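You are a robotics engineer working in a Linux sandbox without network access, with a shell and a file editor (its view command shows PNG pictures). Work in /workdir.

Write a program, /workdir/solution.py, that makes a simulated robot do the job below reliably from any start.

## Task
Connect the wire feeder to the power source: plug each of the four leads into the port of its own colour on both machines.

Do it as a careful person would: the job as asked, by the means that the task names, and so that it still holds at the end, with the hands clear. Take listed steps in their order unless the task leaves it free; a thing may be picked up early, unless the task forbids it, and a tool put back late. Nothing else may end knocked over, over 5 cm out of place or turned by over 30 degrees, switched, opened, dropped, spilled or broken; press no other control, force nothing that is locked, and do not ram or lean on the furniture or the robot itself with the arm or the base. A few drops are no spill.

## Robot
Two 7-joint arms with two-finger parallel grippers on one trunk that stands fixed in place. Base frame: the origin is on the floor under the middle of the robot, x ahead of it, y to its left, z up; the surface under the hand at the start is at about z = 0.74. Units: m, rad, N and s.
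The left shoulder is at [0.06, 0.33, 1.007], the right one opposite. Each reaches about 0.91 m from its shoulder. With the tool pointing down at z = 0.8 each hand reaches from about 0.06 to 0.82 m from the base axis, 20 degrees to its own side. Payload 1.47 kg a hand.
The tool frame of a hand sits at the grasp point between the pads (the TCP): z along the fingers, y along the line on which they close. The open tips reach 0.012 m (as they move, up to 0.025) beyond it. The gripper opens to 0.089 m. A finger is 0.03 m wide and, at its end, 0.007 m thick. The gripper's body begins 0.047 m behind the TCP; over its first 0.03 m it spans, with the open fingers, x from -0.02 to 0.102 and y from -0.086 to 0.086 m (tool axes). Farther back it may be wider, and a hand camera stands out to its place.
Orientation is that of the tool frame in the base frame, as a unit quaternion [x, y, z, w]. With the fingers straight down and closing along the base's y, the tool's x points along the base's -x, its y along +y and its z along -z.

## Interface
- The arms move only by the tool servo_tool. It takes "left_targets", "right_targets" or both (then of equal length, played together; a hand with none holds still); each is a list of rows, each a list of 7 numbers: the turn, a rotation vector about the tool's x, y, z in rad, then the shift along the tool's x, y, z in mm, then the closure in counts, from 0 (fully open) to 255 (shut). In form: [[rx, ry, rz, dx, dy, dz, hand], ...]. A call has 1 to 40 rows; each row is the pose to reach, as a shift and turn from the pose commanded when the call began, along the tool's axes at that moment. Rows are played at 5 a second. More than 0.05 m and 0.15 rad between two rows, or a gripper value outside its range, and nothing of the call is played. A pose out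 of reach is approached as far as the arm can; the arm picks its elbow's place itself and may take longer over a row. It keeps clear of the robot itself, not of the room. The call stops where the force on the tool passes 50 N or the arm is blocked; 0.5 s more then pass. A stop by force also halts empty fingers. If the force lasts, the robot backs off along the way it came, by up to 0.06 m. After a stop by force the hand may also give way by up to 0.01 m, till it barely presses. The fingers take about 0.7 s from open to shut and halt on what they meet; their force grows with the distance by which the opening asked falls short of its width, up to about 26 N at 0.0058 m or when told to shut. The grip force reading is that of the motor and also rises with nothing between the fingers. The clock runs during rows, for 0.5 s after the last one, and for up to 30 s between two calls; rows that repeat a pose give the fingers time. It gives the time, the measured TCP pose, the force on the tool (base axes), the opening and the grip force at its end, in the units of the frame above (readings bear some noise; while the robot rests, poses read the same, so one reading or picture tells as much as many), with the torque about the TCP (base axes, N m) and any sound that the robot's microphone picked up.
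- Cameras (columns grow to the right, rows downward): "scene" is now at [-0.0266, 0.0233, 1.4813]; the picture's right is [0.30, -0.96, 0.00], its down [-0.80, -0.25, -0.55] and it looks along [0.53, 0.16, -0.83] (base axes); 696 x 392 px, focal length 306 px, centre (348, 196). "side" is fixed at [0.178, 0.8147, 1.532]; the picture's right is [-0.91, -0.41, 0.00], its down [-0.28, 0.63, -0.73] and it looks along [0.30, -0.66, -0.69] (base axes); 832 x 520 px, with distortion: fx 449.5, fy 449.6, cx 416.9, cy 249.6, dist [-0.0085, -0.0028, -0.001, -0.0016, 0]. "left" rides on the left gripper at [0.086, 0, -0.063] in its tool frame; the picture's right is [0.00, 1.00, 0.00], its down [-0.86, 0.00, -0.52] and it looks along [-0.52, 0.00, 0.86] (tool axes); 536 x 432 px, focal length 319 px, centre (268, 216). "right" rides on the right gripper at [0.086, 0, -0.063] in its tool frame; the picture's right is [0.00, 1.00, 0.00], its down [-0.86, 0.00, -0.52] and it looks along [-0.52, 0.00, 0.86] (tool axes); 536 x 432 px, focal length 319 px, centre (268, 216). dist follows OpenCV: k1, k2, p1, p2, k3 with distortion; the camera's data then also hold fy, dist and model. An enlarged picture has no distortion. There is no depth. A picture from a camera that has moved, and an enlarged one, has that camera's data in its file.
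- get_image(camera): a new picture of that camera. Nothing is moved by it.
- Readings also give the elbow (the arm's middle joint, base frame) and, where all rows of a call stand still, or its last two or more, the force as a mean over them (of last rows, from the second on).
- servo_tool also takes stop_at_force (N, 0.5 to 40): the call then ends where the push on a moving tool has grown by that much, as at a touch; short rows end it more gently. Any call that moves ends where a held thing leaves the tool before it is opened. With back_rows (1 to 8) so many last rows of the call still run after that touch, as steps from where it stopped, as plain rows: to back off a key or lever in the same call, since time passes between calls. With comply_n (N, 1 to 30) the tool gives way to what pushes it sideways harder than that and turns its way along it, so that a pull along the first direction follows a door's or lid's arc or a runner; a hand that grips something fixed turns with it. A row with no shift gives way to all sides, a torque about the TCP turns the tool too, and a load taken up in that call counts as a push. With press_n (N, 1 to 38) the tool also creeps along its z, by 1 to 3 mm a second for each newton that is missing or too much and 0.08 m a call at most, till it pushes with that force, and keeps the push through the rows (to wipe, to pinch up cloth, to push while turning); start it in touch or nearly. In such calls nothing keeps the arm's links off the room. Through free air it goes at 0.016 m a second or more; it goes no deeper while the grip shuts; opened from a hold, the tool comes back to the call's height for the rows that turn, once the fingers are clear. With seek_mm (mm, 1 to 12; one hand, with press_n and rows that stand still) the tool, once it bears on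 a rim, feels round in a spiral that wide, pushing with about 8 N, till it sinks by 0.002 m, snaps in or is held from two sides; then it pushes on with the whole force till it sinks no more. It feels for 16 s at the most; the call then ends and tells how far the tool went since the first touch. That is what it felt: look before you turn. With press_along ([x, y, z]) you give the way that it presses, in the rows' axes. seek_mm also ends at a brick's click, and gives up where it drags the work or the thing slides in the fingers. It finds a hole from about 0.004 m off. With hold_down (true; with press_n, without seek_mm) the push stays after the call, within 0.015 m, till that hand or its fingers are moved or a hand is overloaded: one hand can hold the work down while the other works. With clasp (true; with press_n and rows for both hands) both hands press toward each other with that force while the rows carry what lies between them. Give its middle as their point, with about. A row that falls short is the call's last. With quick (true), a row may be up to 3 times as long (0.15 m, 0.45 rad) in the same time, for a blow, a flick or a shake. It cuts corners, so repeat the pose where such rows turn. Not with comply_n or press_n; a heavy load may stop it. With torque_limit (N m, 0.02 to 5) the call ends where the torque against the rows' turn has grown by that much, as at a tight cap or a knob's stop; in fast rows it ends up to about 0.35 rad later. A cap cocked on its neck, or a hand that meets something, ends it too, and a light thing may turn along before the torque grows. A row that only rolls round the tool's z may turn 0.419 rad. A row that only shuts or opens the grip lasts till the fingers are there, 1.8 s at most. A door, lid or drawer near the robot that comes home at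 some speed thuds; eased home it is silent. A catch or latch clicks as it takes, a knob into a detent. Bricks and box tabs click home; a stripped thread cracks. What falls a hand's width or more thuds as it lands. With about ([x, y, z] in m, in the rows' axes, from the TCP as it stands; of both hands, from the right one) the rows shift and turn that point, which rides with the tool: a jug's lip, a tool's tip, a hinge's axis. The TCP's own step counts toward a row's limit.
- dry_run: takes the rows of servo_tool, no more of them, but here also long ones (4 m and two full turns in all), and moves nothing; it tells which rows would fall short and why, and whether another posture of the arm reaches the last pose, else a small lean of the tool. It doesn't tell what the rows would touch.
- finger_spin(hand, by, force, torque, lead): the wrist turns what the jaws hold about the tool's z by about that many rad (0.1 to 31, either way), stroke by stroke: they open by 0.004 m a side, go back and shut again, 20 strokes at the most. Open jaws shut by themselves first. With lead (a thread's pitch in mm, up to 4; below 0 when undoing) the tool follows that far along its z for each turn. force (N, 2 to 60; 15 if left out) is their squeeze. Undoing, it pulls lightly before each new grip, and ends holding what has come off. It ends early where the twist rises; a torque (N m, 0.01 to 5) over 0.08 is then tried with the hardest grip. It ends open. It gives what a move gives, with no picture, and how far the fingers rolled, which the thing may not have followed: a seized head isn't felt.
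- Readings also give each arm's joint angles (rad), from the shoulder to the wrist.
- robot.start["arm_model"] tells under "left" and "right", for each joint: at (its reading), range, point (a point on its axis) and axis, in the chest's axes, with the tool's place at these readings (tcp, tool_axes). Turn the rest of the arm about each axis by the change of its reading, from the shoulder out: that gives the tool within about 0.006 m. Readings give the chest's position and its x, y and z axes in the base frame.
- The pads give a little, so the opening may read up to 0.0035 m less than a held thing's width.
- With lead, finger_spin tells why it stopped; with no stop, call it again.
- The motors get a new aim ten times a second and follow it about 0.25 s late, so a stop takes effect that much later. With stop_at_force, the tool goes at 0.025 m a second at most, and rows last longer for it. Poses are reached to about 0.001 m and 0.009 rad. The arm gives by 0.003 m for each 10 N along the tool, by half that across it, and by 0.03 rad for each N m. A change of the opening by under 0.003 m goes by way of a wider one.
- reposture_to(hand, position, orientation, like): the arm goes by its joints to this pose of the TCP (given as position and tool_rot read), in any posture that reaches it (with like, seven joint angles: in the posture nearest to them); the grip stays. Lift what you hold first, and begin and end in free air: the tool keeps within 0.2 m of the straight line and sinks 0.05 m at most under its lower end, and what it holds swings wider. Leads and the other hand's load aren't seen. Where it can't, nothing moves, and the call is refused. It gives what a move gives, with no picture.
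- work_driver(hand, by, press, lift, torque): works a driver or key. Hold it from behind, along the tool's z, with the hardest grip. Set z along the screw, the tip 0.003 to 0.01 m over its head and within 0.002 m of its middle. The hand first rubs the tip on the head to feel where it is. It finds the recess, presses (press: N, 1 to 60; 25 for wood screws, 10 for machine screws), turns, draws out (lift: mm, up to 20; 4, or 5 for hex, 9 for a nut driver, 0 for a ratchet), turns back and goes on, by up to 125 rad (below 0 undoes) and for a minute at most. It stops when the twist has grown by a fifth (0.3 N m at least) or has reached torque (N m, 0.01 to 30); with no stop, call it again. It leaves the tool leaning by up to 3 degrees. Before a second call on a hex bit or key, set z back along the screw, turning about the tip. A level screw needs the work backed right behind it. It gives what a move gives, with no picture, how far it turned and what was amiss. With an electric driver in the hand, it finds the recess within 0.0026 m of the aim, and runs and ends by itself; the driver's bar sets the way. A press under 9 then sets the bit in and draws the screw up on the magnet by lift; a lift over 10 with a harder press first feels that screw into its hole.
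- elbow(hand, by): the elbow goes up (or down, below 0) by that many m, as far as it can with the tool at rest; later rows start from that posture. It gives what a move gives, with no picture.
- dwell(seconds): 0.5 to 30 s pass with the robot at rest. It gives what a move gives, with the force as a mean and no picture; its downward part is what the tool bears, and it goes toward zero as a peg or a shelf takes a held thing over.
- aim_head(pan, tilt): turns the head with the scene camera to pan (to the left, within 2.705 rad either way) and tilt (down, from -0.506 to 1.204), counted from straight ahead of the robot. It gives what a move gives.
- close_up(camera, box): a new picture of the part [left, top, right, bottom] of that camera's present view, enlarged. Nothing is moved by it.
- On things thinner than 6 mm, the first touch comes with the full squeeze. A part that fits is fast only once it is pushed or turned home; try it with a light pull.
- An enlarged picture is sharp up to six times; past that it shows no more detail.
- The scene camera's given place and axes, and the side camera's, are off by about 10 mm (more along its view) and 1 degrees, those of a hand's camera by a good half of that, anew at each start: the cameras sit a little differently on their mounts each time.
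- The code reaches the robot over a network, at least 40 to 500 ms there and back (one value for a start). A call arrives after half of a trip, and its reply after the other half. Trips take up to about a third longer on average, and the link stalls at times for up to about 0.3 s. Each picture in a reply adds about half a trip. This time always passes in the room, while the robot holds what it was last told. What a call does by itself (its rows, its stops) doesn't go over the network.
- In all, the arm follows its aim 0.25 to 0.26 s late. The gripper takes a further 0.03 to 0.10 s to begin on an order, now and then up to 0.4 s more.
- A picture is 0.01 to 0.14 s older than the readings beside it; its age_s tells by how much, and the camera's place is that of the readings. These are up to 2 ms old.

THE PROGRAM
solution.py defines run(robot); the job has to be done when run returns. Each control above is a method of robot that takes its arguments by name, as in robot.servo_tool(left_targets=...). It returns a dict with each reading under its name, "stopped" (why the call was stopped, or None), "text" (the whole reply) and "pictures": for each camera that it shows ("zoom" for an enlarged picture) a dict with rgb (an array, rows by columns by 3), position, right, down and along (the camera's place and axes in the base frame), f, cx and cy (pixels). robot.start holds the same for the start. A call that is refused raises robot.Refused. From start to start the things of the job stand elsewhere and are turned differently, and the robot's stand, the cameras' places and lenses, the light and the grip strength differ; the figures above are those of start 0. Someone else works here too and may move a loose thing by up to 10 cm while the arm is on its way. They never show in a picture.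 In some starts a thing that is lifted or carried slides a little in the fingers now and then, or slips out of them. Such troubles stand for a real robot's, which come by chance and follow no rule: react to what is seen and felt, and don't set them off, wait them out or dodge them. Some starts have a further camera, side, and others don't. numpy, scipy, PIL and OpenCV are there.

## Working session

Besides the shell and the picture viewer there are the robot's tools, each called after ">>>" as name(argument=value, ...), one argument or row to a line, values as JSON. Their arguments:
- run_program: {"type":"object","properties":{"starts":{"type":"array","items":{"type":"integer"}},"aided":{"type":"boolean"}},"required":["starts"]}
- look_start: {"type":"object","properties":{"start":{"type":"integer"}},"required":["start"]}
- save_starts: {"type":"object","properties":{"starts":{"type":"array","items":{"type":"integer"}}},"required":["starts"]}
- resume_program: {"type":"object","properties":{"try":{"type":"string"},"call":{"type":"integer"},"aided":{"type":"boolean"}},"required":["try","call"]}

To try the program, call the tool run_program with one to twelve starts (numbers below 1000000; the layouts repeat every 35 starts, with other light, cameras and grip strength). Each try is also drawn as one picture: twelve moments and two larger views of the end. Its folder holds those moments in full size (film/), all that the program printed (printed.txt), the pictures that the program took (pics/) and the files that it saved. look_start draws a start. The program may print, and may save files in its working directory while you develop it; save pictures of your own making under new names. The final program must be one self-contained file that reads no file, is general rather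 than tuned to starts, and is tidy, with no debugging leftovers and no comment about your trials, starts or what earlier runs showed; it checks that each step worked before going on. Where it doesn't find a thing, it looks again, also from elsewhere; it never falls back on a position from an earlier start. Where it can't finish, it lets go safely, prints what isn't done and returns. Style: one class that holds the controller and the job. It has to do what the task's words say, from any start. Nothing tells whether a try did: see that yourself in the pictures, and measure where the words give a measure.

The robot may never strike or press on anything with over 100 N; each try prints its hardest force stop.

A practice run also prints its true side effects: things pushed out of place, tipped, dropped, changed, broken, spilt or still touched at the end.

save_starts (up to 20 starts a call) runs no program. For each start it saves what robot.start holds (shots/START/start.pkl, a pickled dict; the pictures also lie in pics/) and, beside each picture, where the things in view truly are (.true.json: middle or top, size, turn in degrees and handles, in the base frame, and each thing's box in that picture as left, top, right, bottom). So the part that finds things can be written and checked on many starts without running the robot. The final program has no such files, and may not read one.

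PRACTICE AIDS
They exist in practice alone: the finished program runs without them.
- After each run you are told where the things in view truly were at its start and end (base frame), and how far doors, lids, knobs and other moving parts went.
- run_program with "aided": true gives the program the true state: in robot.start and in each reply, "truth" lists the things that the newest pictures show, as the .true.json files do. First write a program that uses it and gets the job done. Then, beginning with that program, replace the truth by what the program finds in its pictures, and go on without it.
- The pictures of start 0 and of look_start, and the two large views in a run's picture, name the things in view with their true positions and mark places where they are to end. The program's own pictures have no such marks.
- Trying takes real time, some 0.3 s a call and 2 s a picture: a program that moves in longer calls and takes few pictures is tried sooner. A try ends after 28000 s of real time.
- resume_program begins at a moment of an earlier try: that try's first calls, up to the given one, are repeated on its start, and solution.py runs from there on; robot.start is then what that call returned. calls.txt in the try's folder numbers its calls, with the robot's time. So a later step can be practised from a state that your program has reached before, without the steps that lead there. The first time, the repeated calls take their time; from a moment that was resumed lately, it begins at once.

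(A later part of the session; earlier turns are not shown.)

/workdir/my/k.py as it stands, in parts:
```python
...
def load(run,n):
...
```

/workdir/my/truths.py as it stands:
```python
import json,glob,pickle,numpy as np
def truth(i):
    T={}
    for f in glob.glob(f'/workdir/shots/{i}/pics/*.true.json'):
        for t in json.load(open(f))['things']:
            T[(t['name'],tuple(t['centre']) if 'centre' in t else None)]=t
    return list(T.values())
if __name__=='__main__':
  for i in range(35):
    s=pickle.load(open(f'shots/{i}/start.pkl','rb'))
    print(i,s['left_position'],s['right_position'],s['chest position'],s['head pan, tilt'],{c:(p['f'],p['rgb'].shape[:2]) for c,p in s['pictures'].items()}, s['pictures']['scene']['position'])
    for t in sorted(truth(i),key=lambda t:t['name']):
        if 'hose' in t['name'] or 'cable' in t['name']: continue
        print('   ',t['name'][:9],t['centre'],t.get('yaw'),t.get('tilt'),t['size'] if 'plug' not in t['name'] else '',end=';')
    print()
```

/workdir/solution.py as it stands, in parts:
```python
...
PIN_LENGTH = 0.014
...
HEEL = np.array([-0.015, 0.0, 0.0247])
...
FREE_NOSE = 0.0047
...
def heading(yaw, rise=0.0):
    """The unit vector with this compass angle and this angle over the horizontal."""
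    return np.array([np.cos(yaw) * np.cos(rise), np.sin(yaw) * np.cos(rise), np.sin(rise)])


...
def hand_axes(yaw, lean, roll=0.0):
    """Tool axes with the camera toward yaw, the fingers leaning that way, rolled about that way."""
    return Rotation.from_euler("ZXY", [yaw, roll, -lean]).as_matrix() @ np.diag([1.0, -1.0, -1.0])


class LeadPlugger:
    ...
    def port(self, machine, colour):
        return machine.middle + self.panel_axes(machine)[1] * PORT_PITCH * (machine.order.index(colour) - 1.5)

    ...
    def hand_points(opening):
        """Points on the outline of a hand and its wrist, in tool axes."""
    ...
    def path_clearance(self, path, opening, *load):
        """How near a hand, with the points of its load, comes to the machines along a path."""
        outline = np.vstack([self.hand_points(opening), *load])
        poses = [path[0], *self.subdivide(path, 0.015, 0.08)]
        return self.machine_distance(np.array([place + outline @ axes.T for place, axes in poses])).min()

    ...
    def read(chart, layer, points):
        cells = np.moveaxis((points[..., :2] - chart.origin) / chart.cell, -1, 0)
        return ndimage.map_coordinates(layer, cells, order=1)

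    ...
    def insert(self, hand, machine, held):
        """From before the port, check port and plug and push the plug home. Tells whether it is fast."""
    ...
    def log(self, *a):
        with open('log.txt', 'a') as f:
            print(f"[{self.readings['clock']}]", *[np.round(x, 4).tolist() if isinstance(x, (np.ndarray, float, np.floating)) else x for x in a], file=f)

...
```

View /workdir/my/out.png

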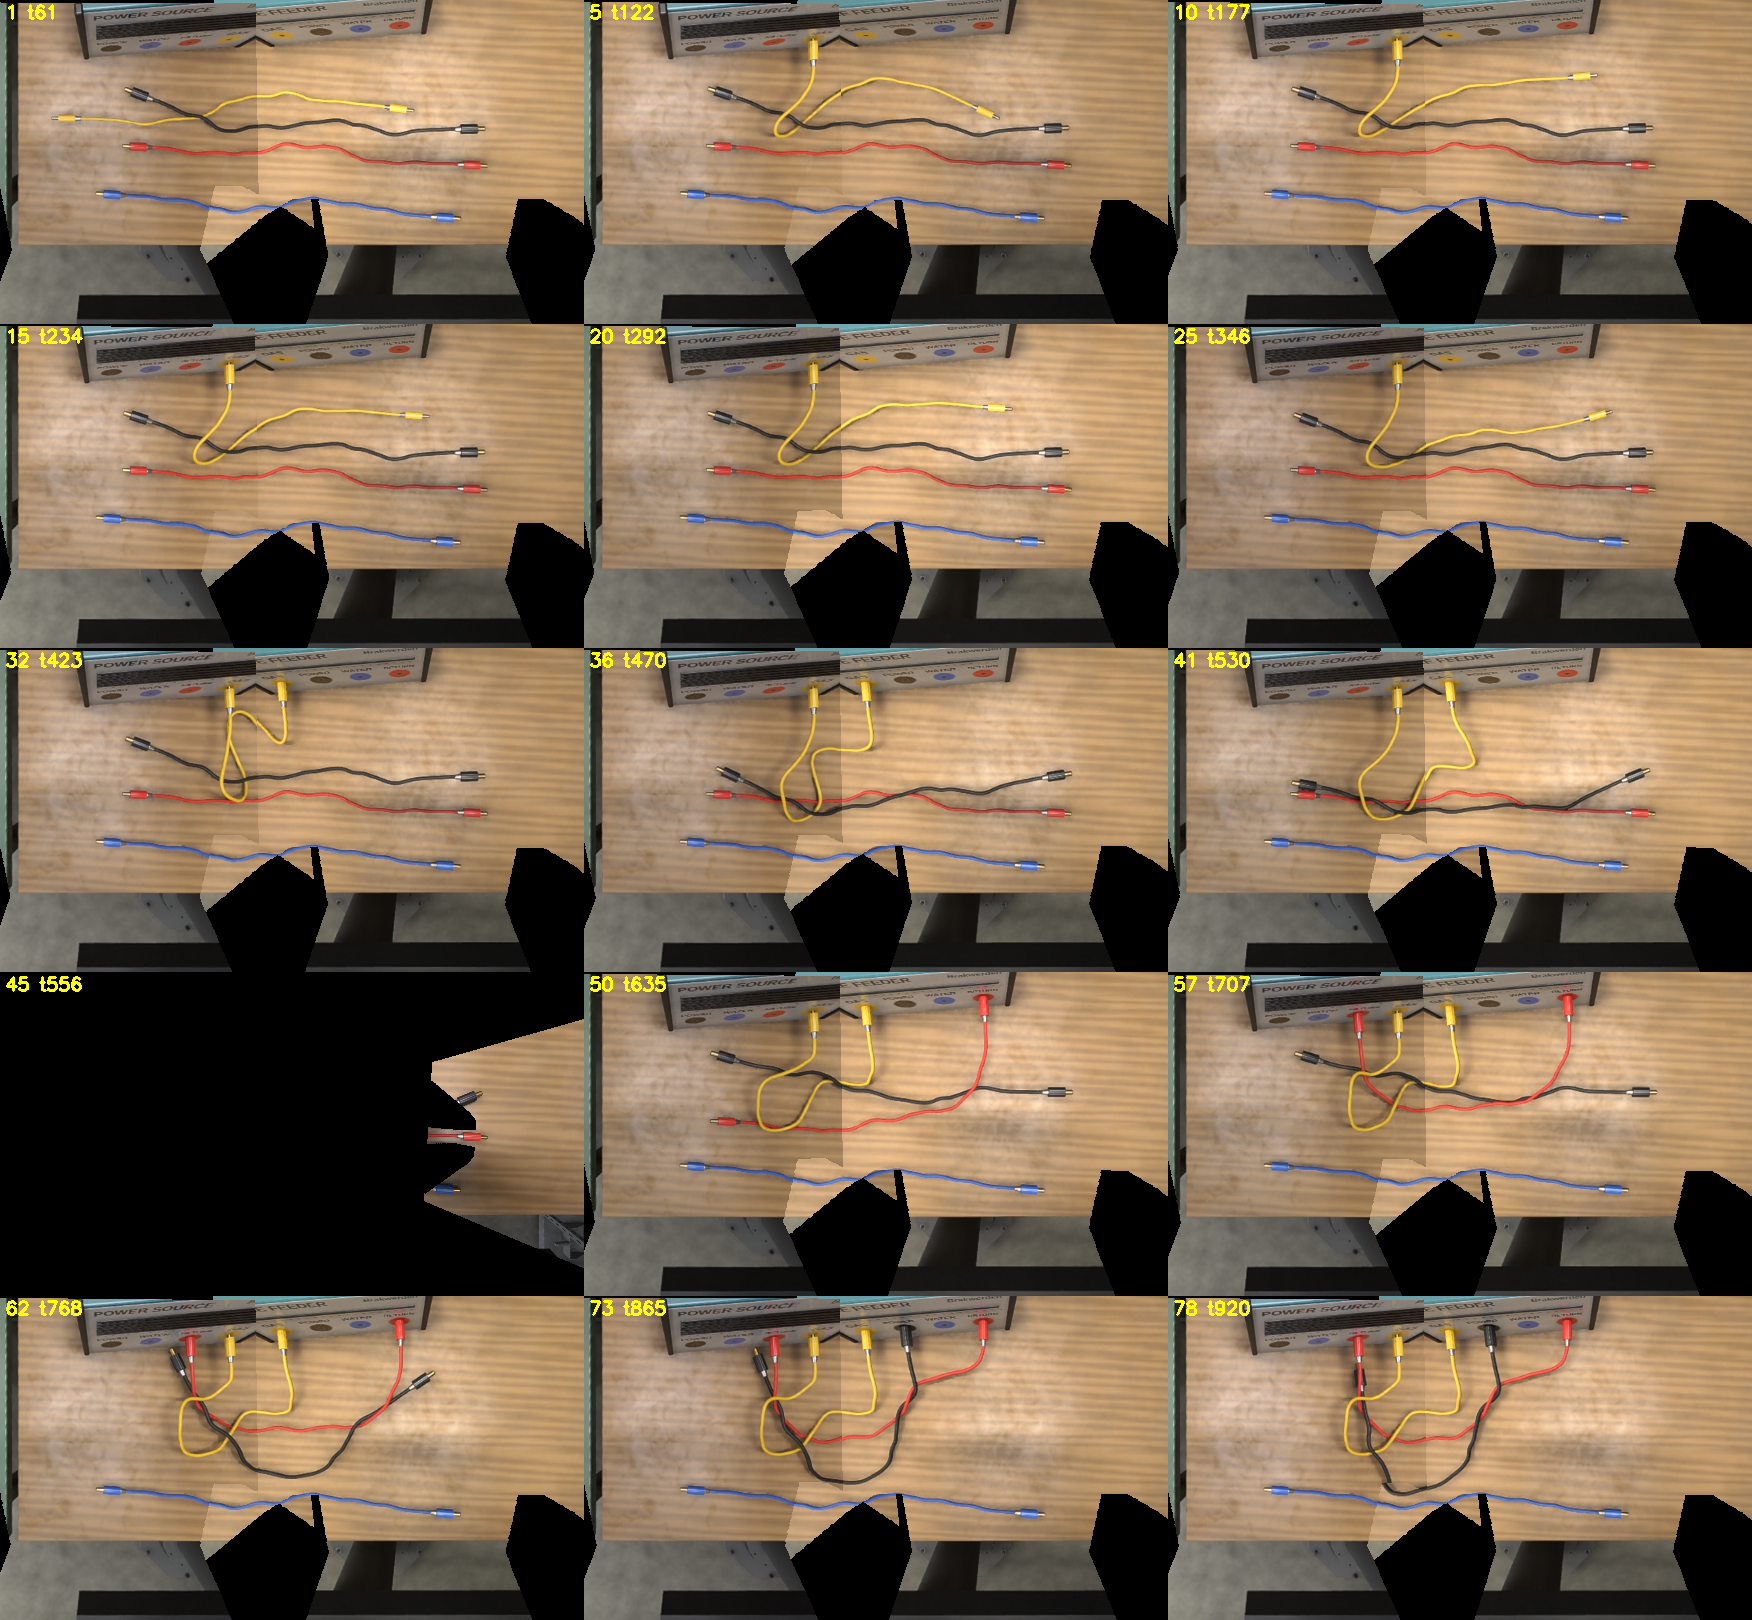

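```bash
cd /workdir && cat > my/a.py <<'E'
import sys; sys.path.insert(0,'/workdir/my')
from k import *
from solution import *
for run,k,sg in (('013_start21',1,1),('010_start1',0,-1),('010_start13',0,-1)):
    P,d=load(run,1); m=P.machines[k]
    for lean in (0.85,0.96,1.06):
        radius=0.007
        tip=HEEL+radius*heading(0.0,lean-np.pi/2)+heading(0.0,lean)*(PIN_LENGTH+FREE_NOSE-2*HEEL[0]*np.cos(lean))
        row=[]
        for roll in (0,0.3,0.45,0.6,0.75,0.9):
            ax=hand_axes(m.yaw,lean,sg*roll)
            path=[(P.port(m,'yellow')-g*heading(m.yaw)-ax@tip,ax) for g in (0.035,-0.014)]
            ms=P.machines; P.machines=[x for x in ms if x is not m]
            row.append((round(1000*P.path_clearance(path,0.02)),round(1000*((path[1][0][2]+P.hand_points(0.02)@ax[2]).min()-P.table)))); P.machines=ms
        print(run,lean,row)
E
python3 my/a.py; python3 - <<'E'
import sys; sys.path.insert(0,'/workdir/my')
from truths import truth
print([(t['name'],t['size']) for t in truth(9) if t['name'] in('power source','wire feeder')])
E
cat > my/push.py <<'E'
import re,glob,sys,numpy as np
R=[]
for r in [r for a in sys.argv[1:] if a[0]!='-' for r in sorted(glob.glob(f'/workdir/runs/{a}*'))]:
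    L=open(r+'/log.txt').read().split('\n'); hold=None
    for i,l in enumerate(L):
        if 'deliver' in l: hand,col=l.split()[2:4]
        if 'RESEAT' in l: col=l.split()[-1]
        if 'INHAND' in l: hold=list(map(float,re.findall(r'-?\d+\.?\d*',l)))[1:3]
        if 'touch depth' in l:
            td=float(l.split()[3]); t=lambda s:float(s[1:s.index(']')])
            if 'True' in l: R.append((r[-12:],col,hand[0],*hold,td*1000,0,0,0,0,0,True,t(l))); continue
            m=re.search(r'first touch: (\[[^\]]*\])',L[i+1]); w=np.array(eval(m.group(1)))*1000 if m else np.zeros(3)
            rot=float(re.search(r'err \S+ (\S+)',L[i+1]).group(1))
            R.append((r[-12:],col,hand[0],*hold,round(td*1000,1),round(t(L[i+1])-t(l),1),round(w[2],1),rot,round(1000*float(L[i+2].split()[4]),1) if 'push' in L[i+2] else 0,0,'True' in L[i+2],t(l)))
print(len(R),'fail',sum(not r[11] for r in R))
for c in ('red','yellow','blue','black'):
    a=np.array([r[3:10] for r in R if r[1]==c and r[11]],float); print(c,len(a),'nose lean touch time dz rot depth: med',np.median(a,0).round(2),'sd',a.std(0).round(2))
for r in R:
    if not r[11] or r[6]>4.5: print(*r)
E
python3 my/push.py 012 013
```

```text
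013_start21 0.85 [(-12, 42), (2, 37), (10, 35), (19, 32), (29, 29), (32, 26)]
013_start21 0.96 [(-12, 42), (0, 37), (8, 35), (17, 31), (27, 28), (32, 24)]
013_start21 1.06 [(-12, 42), (-2, 37), (5, 34), (14, 30), (23, 27), (31, 21)]
010_start1 0.85 [(6, 42), (23, 37), (32, 35), (42, 32), (45, 29), (48, 26)]
010_start1 0.96 [(8, 42), (23, 37), (31, 35), (40, 31), (45, 28), (48, 24)]
010_start1 1.06 [(10, 42), (23, 37), (30, 34), (37, 30), (44, 27), (47, 21)]
010_start13 0.85 [(6, 42), (15, 37), (24, 35), (28, 32), (31, 29), (34, 26)]
010_start13 0.96 [(10, 42), (18, 37), (24, 35), (28, 31), (30, 28), (33, 24)]
010_start13 1.06 [(13, 42), (20, 37), (25, 34), (28, 30), (30, 27), (33, 21)]
[('power source', [0.28, 0.26, 0.229]), ('wire feeder', [0.28, 0.26, 0.189])]
121 fail 18
red 26 nose lean touch time dz rot depth: med [ 3.6   0.95  1.9   4.15  0.6   0.07 14.3 ] sd [0.99 0.05 1.11 0.68 0.55 0.04 0.44]
yellow 24 nose lean touch time dz rot depth: med [ 3.55  0.96  2.45  4.    0.5   0.08 14.2 ] sd [1.22 0.04 1.57 1.18 0.92 0.02 0.73]
blue 27 nose lean touch time dz rot depth: med [ 3.6   0.95  2.7   3.9   0.4   0.06 14.3 ] sd [1.12 0.02 1.29 2.31 0.62 0.03 0.45]
black 26 nose lean touch time dz rot depth: med [ 3.    0.95  1.7   3.4   0.8   0.04 14.  ] sd [1.04 0.03 1.31 3.15 0.45 0.02 0.44]
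/012_start10 yellow r 3.7 0.92 3.7 17.9 -1.1 0.021 12.8 0 False 494.7
/012_start10 blue l 2.9 0.94 4.2 11.7 1.3 0.068 14.6 0 True 647.0
/012_start11 red r 1.5 0.85 0.7 5.1 1.0 0.052 14.3 0 True 125.1
/012_start11 black l 3.6 0.98 1.4 2.9 -0.5 0.053 8.4 0 False 226.6
/012_start18 red r 3.5 0.94 4.2 4.8 0.2 0.084 14.6 0 True 239.3
/012_start18 black l 4.3 0.95 4.1 15.8 0.4 0.043 14.7 0 True 384.4
/012_start18 yellow l 3.7 0.97 3.9 8.9 -0.1 0.045 13.6 0 True 527.7
s/012_start9 yellow l 3.5 0.97 4.4 4.8 0.6 0.101 14.8 0 True 433.5
s/012_start9 yellow r 2.2 0.84 2.0 4.9 0.1 0.098 14.4 0 True 488.4
/013_start14 black r 3.0 0.93 1.0 4.6 1.1 0.092 14.0 0 True 238.9
/013_start14 red l 2.7 0.95 2.1 4.6 0.3 0.069 14.1 0 True 400.1
/013_start14 yellow l 3.2 0.97 0.2 5.3 0.1 0.164 10.8 0 False 463.1
/013_start14 yellow l 1.2 0.88 0.0 6.4 3.1 0.07 14.0 0 True 556.6
/013_start14 yellow r 5.0 0.97 4.0 18.0 2.9 0.039 13.1 0 False 620.1
/013_start14 blue r 4.6 0.96 2.5 4.9 -0.2 0.057 14.3 0 True 695.3
/013_start15 yellow l 1.7 0.8 0.9 6.8 2.2 0.084 14.2 0 False 99.0
/013_start15 blue l 2.6 0.94 0.1 10.5 4.2 0.122 11.2 0 False 1038.9
/013_start15 yellow r 4.4 0.95 7.6 6.1 3.5 0.106 15.7 0 True 1345.5
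/013_start16 yellow l 2.7 0.91 4.1 4.4 0.2 0.144 11.9 0 False 456.3
/013_start16 yellow l 3.9 0.96 3.9 3.7 -0.4 0.089 11.8 0 False 528.1
/013_start16 blue l 2.3 0.9 3.4 4.6 0.4 0.09 13.6 0 True 643.2
/013_start17 red l 4.7 0.94 2.1 4.9 0.9 0.125 14.9 0 True 89.2
/013_start17 blue r 3.2 0.92 1.6 4.3 0.0 0.118 14.3 0 False 418.9
/013_start17 blue r 2.1 0.88 3.9 6.8 0.3 0.144 12.8 0 False 439.9
/013_start17 blue r 3.0 0.77 3.9 6.9 -0.4 0.159 13.8 0 False 461.8
/013_start17 blue r 3.3 0.95 1.5 4.4 0.3 0.157 10.7 0 False 582.0
/013_start17 blue r 3.8 0.94 4.2 17.6 1.5 0.042 13.8 0 False 682.6
/013_start20 red l 4.6 0.94 1.3 5.1 1.1 0.143 14.9 0 True 225.8
/013_start20 red r 3.0 0.95 4.0 6.0 0.3 0.098 14.7 0 True 274.1
/013_start21 red l 4.7 0.95 2.0 4.3 0.0 0.161 11.5 0 False 185.2
/013_start21 black l 4.9 0.96 4.6 14.6 0.7 0.029 15.6 0 True 399.2
/013_start21 blue l 6.0 0.95 2.7 5.1 1.1 0.154 15.6 0 True 579.9
/013_start21 blue r 3.8 0.96 4.5 5.0 0.5 0.12 14.8 0 True 669.9
/013_start22 red l 2.7 0.92 1.4 4.5 -0.2 0.169 9.2 0 False 250.2
/013_start22 black l 2.8 0.91 4.2 5.4 0.3 0.055 14.0 0 True 342.8
/013_start22 black r 2.2 0.88 0.3 5.4 1.0 0.064 14.3 0 True 567.0
/013_start22 red r 2.3 0.82 0.9 5.6 3.2 0.052 9.6 0 False 703.5
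/013_start22 yellow l 5.0 0.87 1.4 4.3 -0.3 0.16 10.8 0 False 760.4
/013_start23 red l 3.6 0.95 0.7 4.8 1.5 0.162 13.8 0 True 99.6
/013_start23 red r 4.4 0.95 3.7 17.8 2.0 0.057 12.7 0 False 178.9
/013_start23 blue r 3.6 0.95 4.0 13.3 -1.0 0.024 14.6 0 True 376.1
```

```bash
cd /workdir && ls && wc -l src/*.py && cat src/p0*.py src/p1*.py
```

```text
__pycache__
build.sh
my
pics
runs
shots
solution.py
src
src_bak1
start0
  108 src/p0_head.py
  108 src/p1_ctrl.py
   84 src/p2_cam.py
  204 src/p3_mach.py
   37 src/p4_room.py
  249 src/p5_leads.py
  191 src/p6_plan.py
  295 src/p7_act.py
   71 src/p8_job.py
   44 src/p9_dev.py
 1391 total
"""Plug four leads into the ports of their own colour on two machines."""
import functools
import itertools
import re
from collections import Counter
from types import SimpleNamespace as Record

import cv2
import numpy as np
from scipy import ndimage, optimize
from scipy.sparse import csgraph
from scipy.spatial import distance_matrix
from scipy.spatial.transform import Rotation

HANDS = {"left": 1, "right": -1}
UP = np.array([0.0, 0.0, 1.0])
NOMINAL_TABLE = 0.74
WOOD = np.array([170.0, 138.0, 102.0], np.float32)

# A plug is a ferrule, a barrel and a pin; its place is the middle of its barrel.
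COLOURS = ("red", "yellow", "blue", "black")
BARREL_RADIUS = {"red": 0.0075, "yellow": 0.007, "blue": 0.0075, "black": 0.009}
PIN_RADIUS = {"red": 0.0035, "yellow": 0.003, "blue": 0.0035, "black": 0.0045}
CABLE_RADIUS = {"red": 0.004, "yellow": 0.003, "blue": 0.004, "black": 0.0045}
BARREL_HALF = 0.015
PIN_LENGTH = 0.014
PIN_TIP = BARREL_HALF + PIN_LENGTH
FERRULE_END = BARREL_HALF + 0.01
CABLE_LENGTH = 0.55

# A machine is a box with a row of four port discs on its front panel.
PORT_HEIGHT = 0.05
PORT_PITCH = 0.064
PORT_RADIUS = 0.017
MACHINE_HALF_WIDTH = 0.14
MACHINE_DEPTH = 0.26
MACHINE_HEIGHT = 0.23

# The hand, in tool axes. The heel is the corner of the fingertips that is lowest in a leaning grasp.
CAMERA_PLACE = np.array([0.086, 0.0, -0.063])
CAMERA_TILT = 0.544
HEEL = np.array([-0.015, 0.0, 0.0247])
OPENINGS = (0.0, 0.0056, 0.0118, 0.0188, 0.0257, 0.0371, 0.0536, 0.0718, 0.0887)
CLOSURES = (255, 240, 220, 200, 180, 150, 100, 50, 0)
WIDE = OPENINGS[-1]

# How a plug is taken: leans of the fingers toward the pin, the barrel's length that stays free in
# front of them, and the play between each open pad and the barrel.
LEANS = (0.96, 0.85, 1.06)
FREE_NOSE = 0.0047
PLAY = 0.004

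# How it is put in: the leans at which the hand fits before a panel, the gap at which the plug is checked
# once more, the depth from which its pin is surely in the hole, and the widest gap of a seated plug.
PORT_LEANS = (0.83, 1.2)
STAGE_GAP = 0.035
ENTERED = 0.005
SEATED = 0.002

# The pull, in N, at which a carried lead counts as caught.
SNAG = 10

# Viewpoints for calibration: yaw, lean and roll of the hand, distance, and the panel's angle over the middle.
STATIONS = ((0.15, 0.7, 0.0, 0.38, 0.4), (0.6, 1.0, 0.15, 0.32, 0.35), (0.35, 1.25, -0.2, 0.26, 0.05),
            (0.0, 0.88, 0.0, 0.23, 0.4), (-0.55, 1.05, -0.2, 0.31, 0.2))

# Viewpoints over the table: the cameras' distance from the panels, from the middle, and their height.
SURVEYS = ((0.13, 0.28, 0.45), (0.19, 0.19, 0.42), (0.04, 0.4, 0.47), (0.22, 0.42, 0.5))

# The most rounds of looking and acting that the job may take.
ROUNDS = 45


def unit(vector):
    return vector / np.linalg.norm(vector)


def heading(yaw, rise=0.0):
    """The unit vector with this compass angle and this angle over the horizontal."""
    return np.array([np.cos(yaw) * np.cos(rise), np.sin(yaw) * np.cos(rise), np.sin(rise)])


def wrap(angle):
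    return (angle + np.pi) % (2 * np.pi) - np.pi


def hand_axes(yaw, lean, roll=0.0):
    """Tool axes with the camera toward yaw, the fingers leaning that way, rolled about that way."""
    return Rotation.from_euler("ZXY", [yaw, roll, -lean]).as_matrix() @ np.diag([1.0, -1.0, -1.0])


class LeadPlugger:
    """The controller of both arms, and the job that it does."""

    def __init__(self, robot):
        self.robot = robot
        self.readings = robot.start
        self.aim = {hand: self.pose(hand) for hand in HANDS}
        self.opening = {hand: WIDE for hand in HANDS}
        self.mount = {camera: np.zeros(6) for camera in ("scene", *HANDS)}
        self.gains = {camera: np.ones(3, np.float32) for camera in self.mount}
        self.table = NOMINAL_TABLE
        self.table_outline = np.zeros((0, 2))
        self.machines = []
        self.sounds = []
        self.misses = []
        self.measured = False

    # ---------------------------------------------------------------- controller

    def pose(self, hand):
        """The measured place and axes of a tool."""
        return (np.array(self.readings[hand + "_position"], float),
                Rotation.from_quat(self.readings[hand + "_tool_rot"]).as_matrix())

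    def take(self, reply):
        """Keep the readings of a reply, and the snaps and pops of plugs going in and out."""
        self.readings = reply
        self.sounds += re.findall("snap|pop", " ".join(re.findall("^heard.*", reply["text"], re.MULTILINE)))

    @staticmethod
    def apart(first, second):
        """The distance and the angle between two poses."""
        return np.linalg.norm(first[0] - second[0]), Rotation.from_matrix(first[1].T @ second[1]).magnitude()

    def subdivide(self, path, step, turn):
        """Poses at most a step and a turn apart along a path, without its first one."""
        poses = []
        for begin, end in zip(path, path[1:]):
            distance, angle = self.apart(begin, end)
            count = max(1, int(np.ceil(max(distance / step, angle / turn))))
            swing = Rotation.from_matrix(begin[1].T @ end[1]).as_rotvec()
            for part in np.arange(1, count + 1) / count:
                poses.append((begin[0] + part * (end[0] - begin[0]),
                              begin[1] @ Rotation.from_rotvec(part * swing).as_matrix()))
        return poses

    def rows(self, hand, poses):
        place, axes = self.aim[hand]
        closure = int(round(np.interp(self.opening[hand], OPENINGS, CLOSURES)))
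        return {hand + "_targets": [[*Rotation.from_matrix(axes.T @ turn).as_rotvec().tolist(),
                                     *(1000 * axes.T @ (goal - place)).tolist(), closure]
                                    for goal, turn in poses]}

    def move(self, hand, *path, step=0.04, turn=0.13, rest=1, **options):
        """Take a tool through the poses of a path. Tells whether it came to the end."""
        poses = self.subdivide([self.aim[hand], *path], step, turn)
        poses += poses[-1:] * rest
        for first in range(0, len(poses), 40):
            part = poses[first:first + 40]
            self.take(self.robot.servo_tool(**self.rows(hand, part), **options))
            measured = self.pose(hand)
            self.trace(hand, part[-1], options)  # DEV
            if self.readings["stopped"] or "press_n" in options:
                if "row's line" in self.readings["text"]:
                    line = self.subdivide([self.aim[hand], *part], 0.0003, 0.01)
                    measured = min(line, key=lambda pose: np.dot(self.apart(pose, measured), (1.0, 0.05)))
                self.aim[hand] = measured
                return False
            self.aim[hand] = part[-1]
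        return True

    def reaches(self, hand, *path):
        """Whether the arm can follow a path from where it is."""
        poses = self.subdivide([self.aim[hand], *path], 0.2, 0.5)
        try:
            text = self.robot.dry_run(**self.rows(hand, poses))["text"]
            if "every row is in reach" not in text: self.log('  dry', hand, len(poses), text[:260].replace('\n', ' | '))  # DEV
            return "every row is in reach" in text
        except self.robot.Refused:
            return False

    def set_opening(self, hand, width):
        """Open or shut the fingers on the spot. Gives the opening that they came to."""
        self.opening[hand] = width
        self.move(hand, self.aim[hand], rest=2)
        return self.readings[hand + "_grip_width"]

    def reposture(self, hand, pose):
        """Go to a pose in free air by the joints, with the elbow upright and the wrist in mid-range."""
        try:
            self.take(self.robot.reposture_to(
                hand=hand, position=pose[0].tolist(), like=[0.0, -0.4, 0.0, 1.9, 0.0, 1.4, 0.0],
                orientation=Rotation.from_matrix(pose[1]).as_quat().tolist()))
        except self.robot.Refused:
            return False
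        arrived = self.apart(pose, self.pose(hand))[0] < 0.005
        self.aim[hand] = pose if arrived else self.pose(hand)
        return arrived

    def settle(self, hand, pose):
        """Take out what is left of the error with which the arm has come to a pose."""
        for _ in range(2):
            error = pose[0] - self.pose(hand)[0]
            if not 0.0006 < np.linalg.norm(error) < 0.006:
                break
            self.move(hand, (self.aim[hand][0] + error, pose[1]), step=0.001, stop_at_force=6)

    def shifted(self, hand, shift):
        return self.aim[hand][0] + shift, self.aim[hand][1]

    @staticmethod
    def park_pose(hand):
        return np.array([0.33, 0.46 * HANDS[hand], 1.14]), hand_axes(0.0, 0.26)

    def withdraw(self, hand, pose):
        """Raise an empty hand over the machines, open it, and bring it to a pose in an easy posture."""
        if self.aim[hand][0][2] < self.table + MACHINE_HEIGHT + 0.06:
            self.move(hand, self.shifted(hand, (self.table + MACHINE_HEIGHT + 0.08 - self.aim[hand][0][2]) * UP), rest=0)
        self.opening[hand] = WIDE
        if not self.reposture(hand, pose):
            self.log('reposture refused', hand, self.readings[hand + '_joint angles'])  # DEV
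            self.move(hand, pose)
            self.reposture(hand, pose)
        self.move(hand, pose, rest=2)
```

```bash
cd /workdir && cat src/p6*.py
```

```text
    # ------------------------------------------------------------------ planning

    @property
    def middle(self):
        return np.mean([machine.middle for machine in self.machines], axis=0)

    def waiting(self, colour):
        """The machines whose port of a colour is still empty."""
        return [machine for machine in self.machines if colour not in machine.plugged]

    def survey_pose(self, hand, viewpoint=SURVEYS[0]):
        back, aside, height = viewpoint
        axes = hand_axes(0.0, 0.4)
        eye = np.array([self.middle[0] - back, self.middle[1] + aside * HANDS[hand], self.table + height])
        return eye - axes @ CAMERA_PLACE, axes

    def stand_by(self, viewpoint=SURVEYS[0]):
        """Bring both hands high over the table, the lower one first."""
        for hand in sorted(HANDS, key=lambda hand: self.aim[hand][0][2]):
            pose = self.survey_pose(hand, viewpoint)
            if max(self.apart(pose, self.aim[hand])) > 0.01:
                self.withdraw(hand, pose)

    def credible(self, plug):
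        """False for a plug at a place where a close look has twice found none."""
        return sum(miss.colour == plug.colour and np.linalg.norm(miss.place - plug.place) < 0.02
                   for miss in self.misses) < 2

    def survey(self, thorough):
        """The loose plugs of each lead, looked for from one viewpoint after another till all are seen.

        The place of a plug that stays hidden is guessed from its cable.
        """
        loose, charts = {colour: [] for colour in COLOURS if self.waiting(colour)}, []
        for viewpoint in SURVEYS[::-1] if thorough else SURVEYS:
            self.stand_by(viewpoint)
            views = [self.look(hand) for hand in HANDS]
            self.keep('survey', views)  # DEV
            charts.append(self.chart(views, self.middle - (0.15, 0.0, 0.0), np.array([0.4, 0.72]), 0.00125))
            for colour, plugs in loose.items():
                shown = filter(self.credible, self.find_plugs(charts[-1], colour))
                plugs[:] = self.distinct([*plugs, *shown])[:len(self.waiting(colour))]
            if not thorough and all(len(plugs) == len(self.waiting(colour)) for colour, plugs in loose.items()):
                break
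        for colour, plugs in loose.items():
            if len(plugs) < len(self.waiting(colour)):
                ends = [self.port(machine, colour) for machine in self.machines if colour in machine.plugged]
                known = [*ends, *(plug.place for plug in plugs), self.middle][0]
                guesses = filter(None, (self.guess_plug(chart, colour, known) for chart in charts))
                plugs += sorted(guesses, key=lambda guess: guess.traced)[-1:]
        return loose

    def errands(self, loose):
        """Each loose plug with the machine that it goes to, in the order in which to take them.

        A lead that is begun comes first, then those nearest to the panels, which the others would lie across.
        """
        def lead_rank(colour):
            waiting = self.waiting(colour)
            halves = [[plug.place, *(point[1] for point in self.follow_cable(plug))] for plug in loose[colour]]
            setbacks = max(machine.setbacks[colour] for machine in waiting)
            return (np.mean([self.machine_distance(np.array(half)).min() for half in halves])
                    + 0.15 * len(waiting) + 0.05 * max(setbacks - 4, 0))

        def end_rank(errand):
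            plug, machine = errand
            port = self.port(machine, plug.colour)
            crowded = self.plug_grasp(plug, LEANS[0]).clutter > 0
            shoves_off = any(self.table_margin(port + CABLE_LENGTH * unit(other.place - port)) < 0.04
                             for other in loose[plug.colour] if other is not plug)
            return (self.machine_distance(plug.place) + 0.1 * crowded + 0.3 * shoves_off
                    + 0.3 * max(0.7 - plug.score, 0) + 0.05 * max(machine.setbacks[plug.colour] - 1, 0))

        errands = []
        for colour in sorted(filter(loose.get, loose), key=lead_rank):
            pairings = [list(zip(loose[colour], order)) for order in itertools.permutations(self.waiting(colour))]
            errands += sorted(min(pairings, key=lambda pairs: sum(
                np.sum((plug.place - self.port(machine, colour)) ** 2) for plug, machine in pairs)), key=end_rank)
        return errands

    def grasp(self, chart, spot, radius, yaw, lean):
        """A grasp of a round thing on the table, with the fingertips' lowest corner beside a spot on it.

        Its clutter is the area, in square mm, of the leads that lie where the fingers would come down.
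        """
        axes = hand_axes(yaw, lean)
        place = np.append(spot[:2], 0.0) - axes @ (HEEL * (np.clip(lean / 0.5, -1, 1), 0, 1))
        place[2] = self.table + 0.001 - min(HEEL * (side, 0, 1) @ axes[2] for side in (1, -1))
        along = np.arange(-0.017, 0.011 if lean > 0.6 else 0.02, 0.001)
        across = np.arange(radius + 0.003, radius + PLAY + 0.0095, 0.001)
        flanks = self.read(chart, chart.lead, self.spread(spot, yaw, along, np.concatenate([across, -across])))
        return Record(pose=(place, axes), spot=spot, opening=2 * (radius + PLAY), radius=radius, yaw=yaw, lean=lean,
                      hover=(place + 0.045 * UP - 0.03 * np.sin(lean) * heading(yaw), axes),
                      clutter=max(np.sum(flanks > 0.6) - 12, 0))

    def plug_grasp(self, plug, lean):
        """The leaning grasp that leaves a plug's nose free, and how the plug then sits in the hand."""
        heel = plug.place + heading(plug.yaw) * (BARREL_HALF - FREE_NOSE + 2 * HEEL[0] * np.cos(lean))
        grasp = self.grasp(plug.chart, heel, BARREL_RADIUS[plug.colour], plug.yaw, lean)
        grasp.held = Record(colour=plug.colour, lean=lean,
                            tip=grasp.pose[1].T @ (plug.place + PIN_TIP * heading(plug.yaw) - grasp.pose[0]))
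        return grasp

    def port_pose(self, machine, held, gap, lift=0.0):
        """The tool's pose that has the tip of the held plug's pin a gap in front of its port."""
        axes = hand_axes(machine.yaw, held.lean)
        return self.port(machine, held.colour) - gap * heading(machine.yaw) + lift * UP - axes @ held.tip, axes

    def approach_path(self, hand, hover):
        """From high up to a pose, turning on the way and coming down on it from above."""
        return [(np.append(hover[0][:2], max(hover[0][2], self.table + height)), hover[1])
                for height in (next((height for height in (0.12, 0.2) if self.path_clearance(
                    [self.aim[hand], (np.append(hover[0][:2], self.table + height), hover[1])], WIDE) > 0.02), 0.31), 0.0)]

    def carry_path(self, start, machine, held):
        """From the table to before a port, clear of the machines and over the plugs in them; else None."""
        lifted = (start[0] + 0.06 * UP, start[1])
        stage = self.port_pose(machine, held, STAGE_GAP, 0.025)
        halfway = self.subdivide([lifted, stage], 0.501 * self.apart(lifted, stage)[0], np.pi)[0]
        for detour in (0.0, 0.04, 0.08, 0.13, 0.18):
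            path = [lifted, (halfway[0] + 0.01 * UP - detour * heading(machine.yaw), halfway[1]), stage]
            if self.path_clearance(path, 0.018, held.tip) > 0.012:
                return path
        return None

    def hands_for(self, places):
        """The hands in the order in which to try them, each after the other one has made room for it."""
        side = np.mean([place[1] for place in places]) - self.middle[1] / 2
        for hand, other in sorted(itertools.permutations(HANDS), key=lambda pair: -HANDS[pair[0]] * side):
            if min(HANDS[hand] * (place[1] - self.aim[other][0][1]) for place in places) < 0.27:
                self.withdraw(other, self.park_pose(other))
            yield hand

    def plug_plans(self, plug, machine, margin=0.012):
        """Grasps from which a plug can go straight to its port, each with the poses that follow."""
        for lean in LEANS:
            grasp = self.plug_grasp(plug, lean)
            if self.path_clearance([grasp.hover, grasp.pose], grasp.opening) > margin:
                path = self.carry_path(grasp.pose, machine, grasp.held)
                if path is not None:
                    yield grasp, [grasp.pose, *path, self.port_pose(machine, grasp.held, -PIN_LENGTH)]

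    def shift_grasps(self, plug):
        """Steep grasps of a plug or of its cable that keep clear of the machines, the best first."""
        spots = [(0.0, plug.place, plug.yaw, BARREL_RADIUS[plug.colour])] if plug.score else []
        spots += [(*point, CABLE_RADIUS[plug.colour]) for point in self.follow_cable(plug)[1:]]
        grasps = []
        for (length, spot, yaw, radius), turn, lean in itertools.product(
                spots, (0.0, np.pi), (0.0, 0.3, -0.3, 0.6, -0.6)):
            if abs(wrap(yaw + turn)) < 2.2:
                grasp = self.grasp(plug.chart, spot, radius, wrap(yaw + turn), lean)
                cost = length + 0.04 * (length > 0) + 0.005 * grasp.clutter + 0.06 * abs(lean) + 0.01 * abs(grasp.yaw)
                grasps.append((cost, (length // 0.025, turn), grasp))
        offered = set()
        for _, stretch, grasp in sorted(grasps, key=lambda each: each[0]):
            if stretch not in offered and self.path_clearance([grasp.hover, grasp.pose], grasp.opening) > 0.008:
                offered.add(stretch)
                yield grasp

    def resting_places(self, plug, machine):
        """Places on bare table from where a plug could go straight to its port, the nearest first."""
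        chart = plug.chart
        own = ndimage.maximum_filter(chart.like[plug.colour], int(0.012 / chart.cell)) > 0.5
        others = np.max([layer for colour, layer in chart.like.items() if colour != plug.colour], axis=0) > 0.7
        room = chart.cell * ndimage.distance_transform_edt((chart.bare > 0) | (own & ~others))
        anchors = [self.port(each, plug.colour) - 0.06 * heading(each.yaw)
                   for each in self.machines if plug.colour in each.plugged]
        cable = self.follow_cable(plug)
        root = (cable[-1][1] if len(cable) > 10 else plug.place - 0.2 * heading(plug.yaw))[:2]
        steps = np.arange(-0.3, 0.301, 0.015)
        places = self.spread(plug.place, 0.0, steps, steps).reshape(-1, 2)
        travel = np.linalg.norm(places - plug.place[:2], axis=1)
        choices = []
        for yaw in np.arange(-1.75, 1.76, 0.25):
            way = heading(yaw)[:2]
            space = np.min([self.read(chart, room, places + along * way) for along in (-0.02, 0.0, 0.02)], axis=0)
            fits = (space > 0.02) & (travel > (0.03 if plug.score else 0.08)) & (places[:, 0] > 0.28)
            for anchor in anchors:
                fits &= np.linalg.norm(places - 0.04 * way - anchor[:2], axis=1) < CABLE_LENGTH - 0.08
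            bend = np.abs(wrap(np.arctan2(*(places - root).T[::-1]) - yaw))
            cost = (travel + 0.07 * bend + 0.025 * wrap(yaw - plug.yaw) ** 2 + 0.02 * abs(yaw)
                    + 4 * np.maximum(0.04 - space, 0) + 0.3 * np.linalg.norm(places - machine.middle[:2], axis=1))
            choices += [(cost[k], places[k], yaw) for k in np.flatnonzero(fits)]
        offered = []
        for _, place, yaw in sorted(choices, key=lambda choice: choice[0]):
            rest = Record(colour=plug.colour, chart=chart, place=np.append(place, plug.place[2]), yaw=yaw)
            if (self.machine_distance(rest.place) > 0.08 and all(np.linalg.norm(place - old) > 0.04 for old in offered)
                    and any(self.plug_plans(rest, machine, 0.04))):
                offered.append(place)
                yield rest
```

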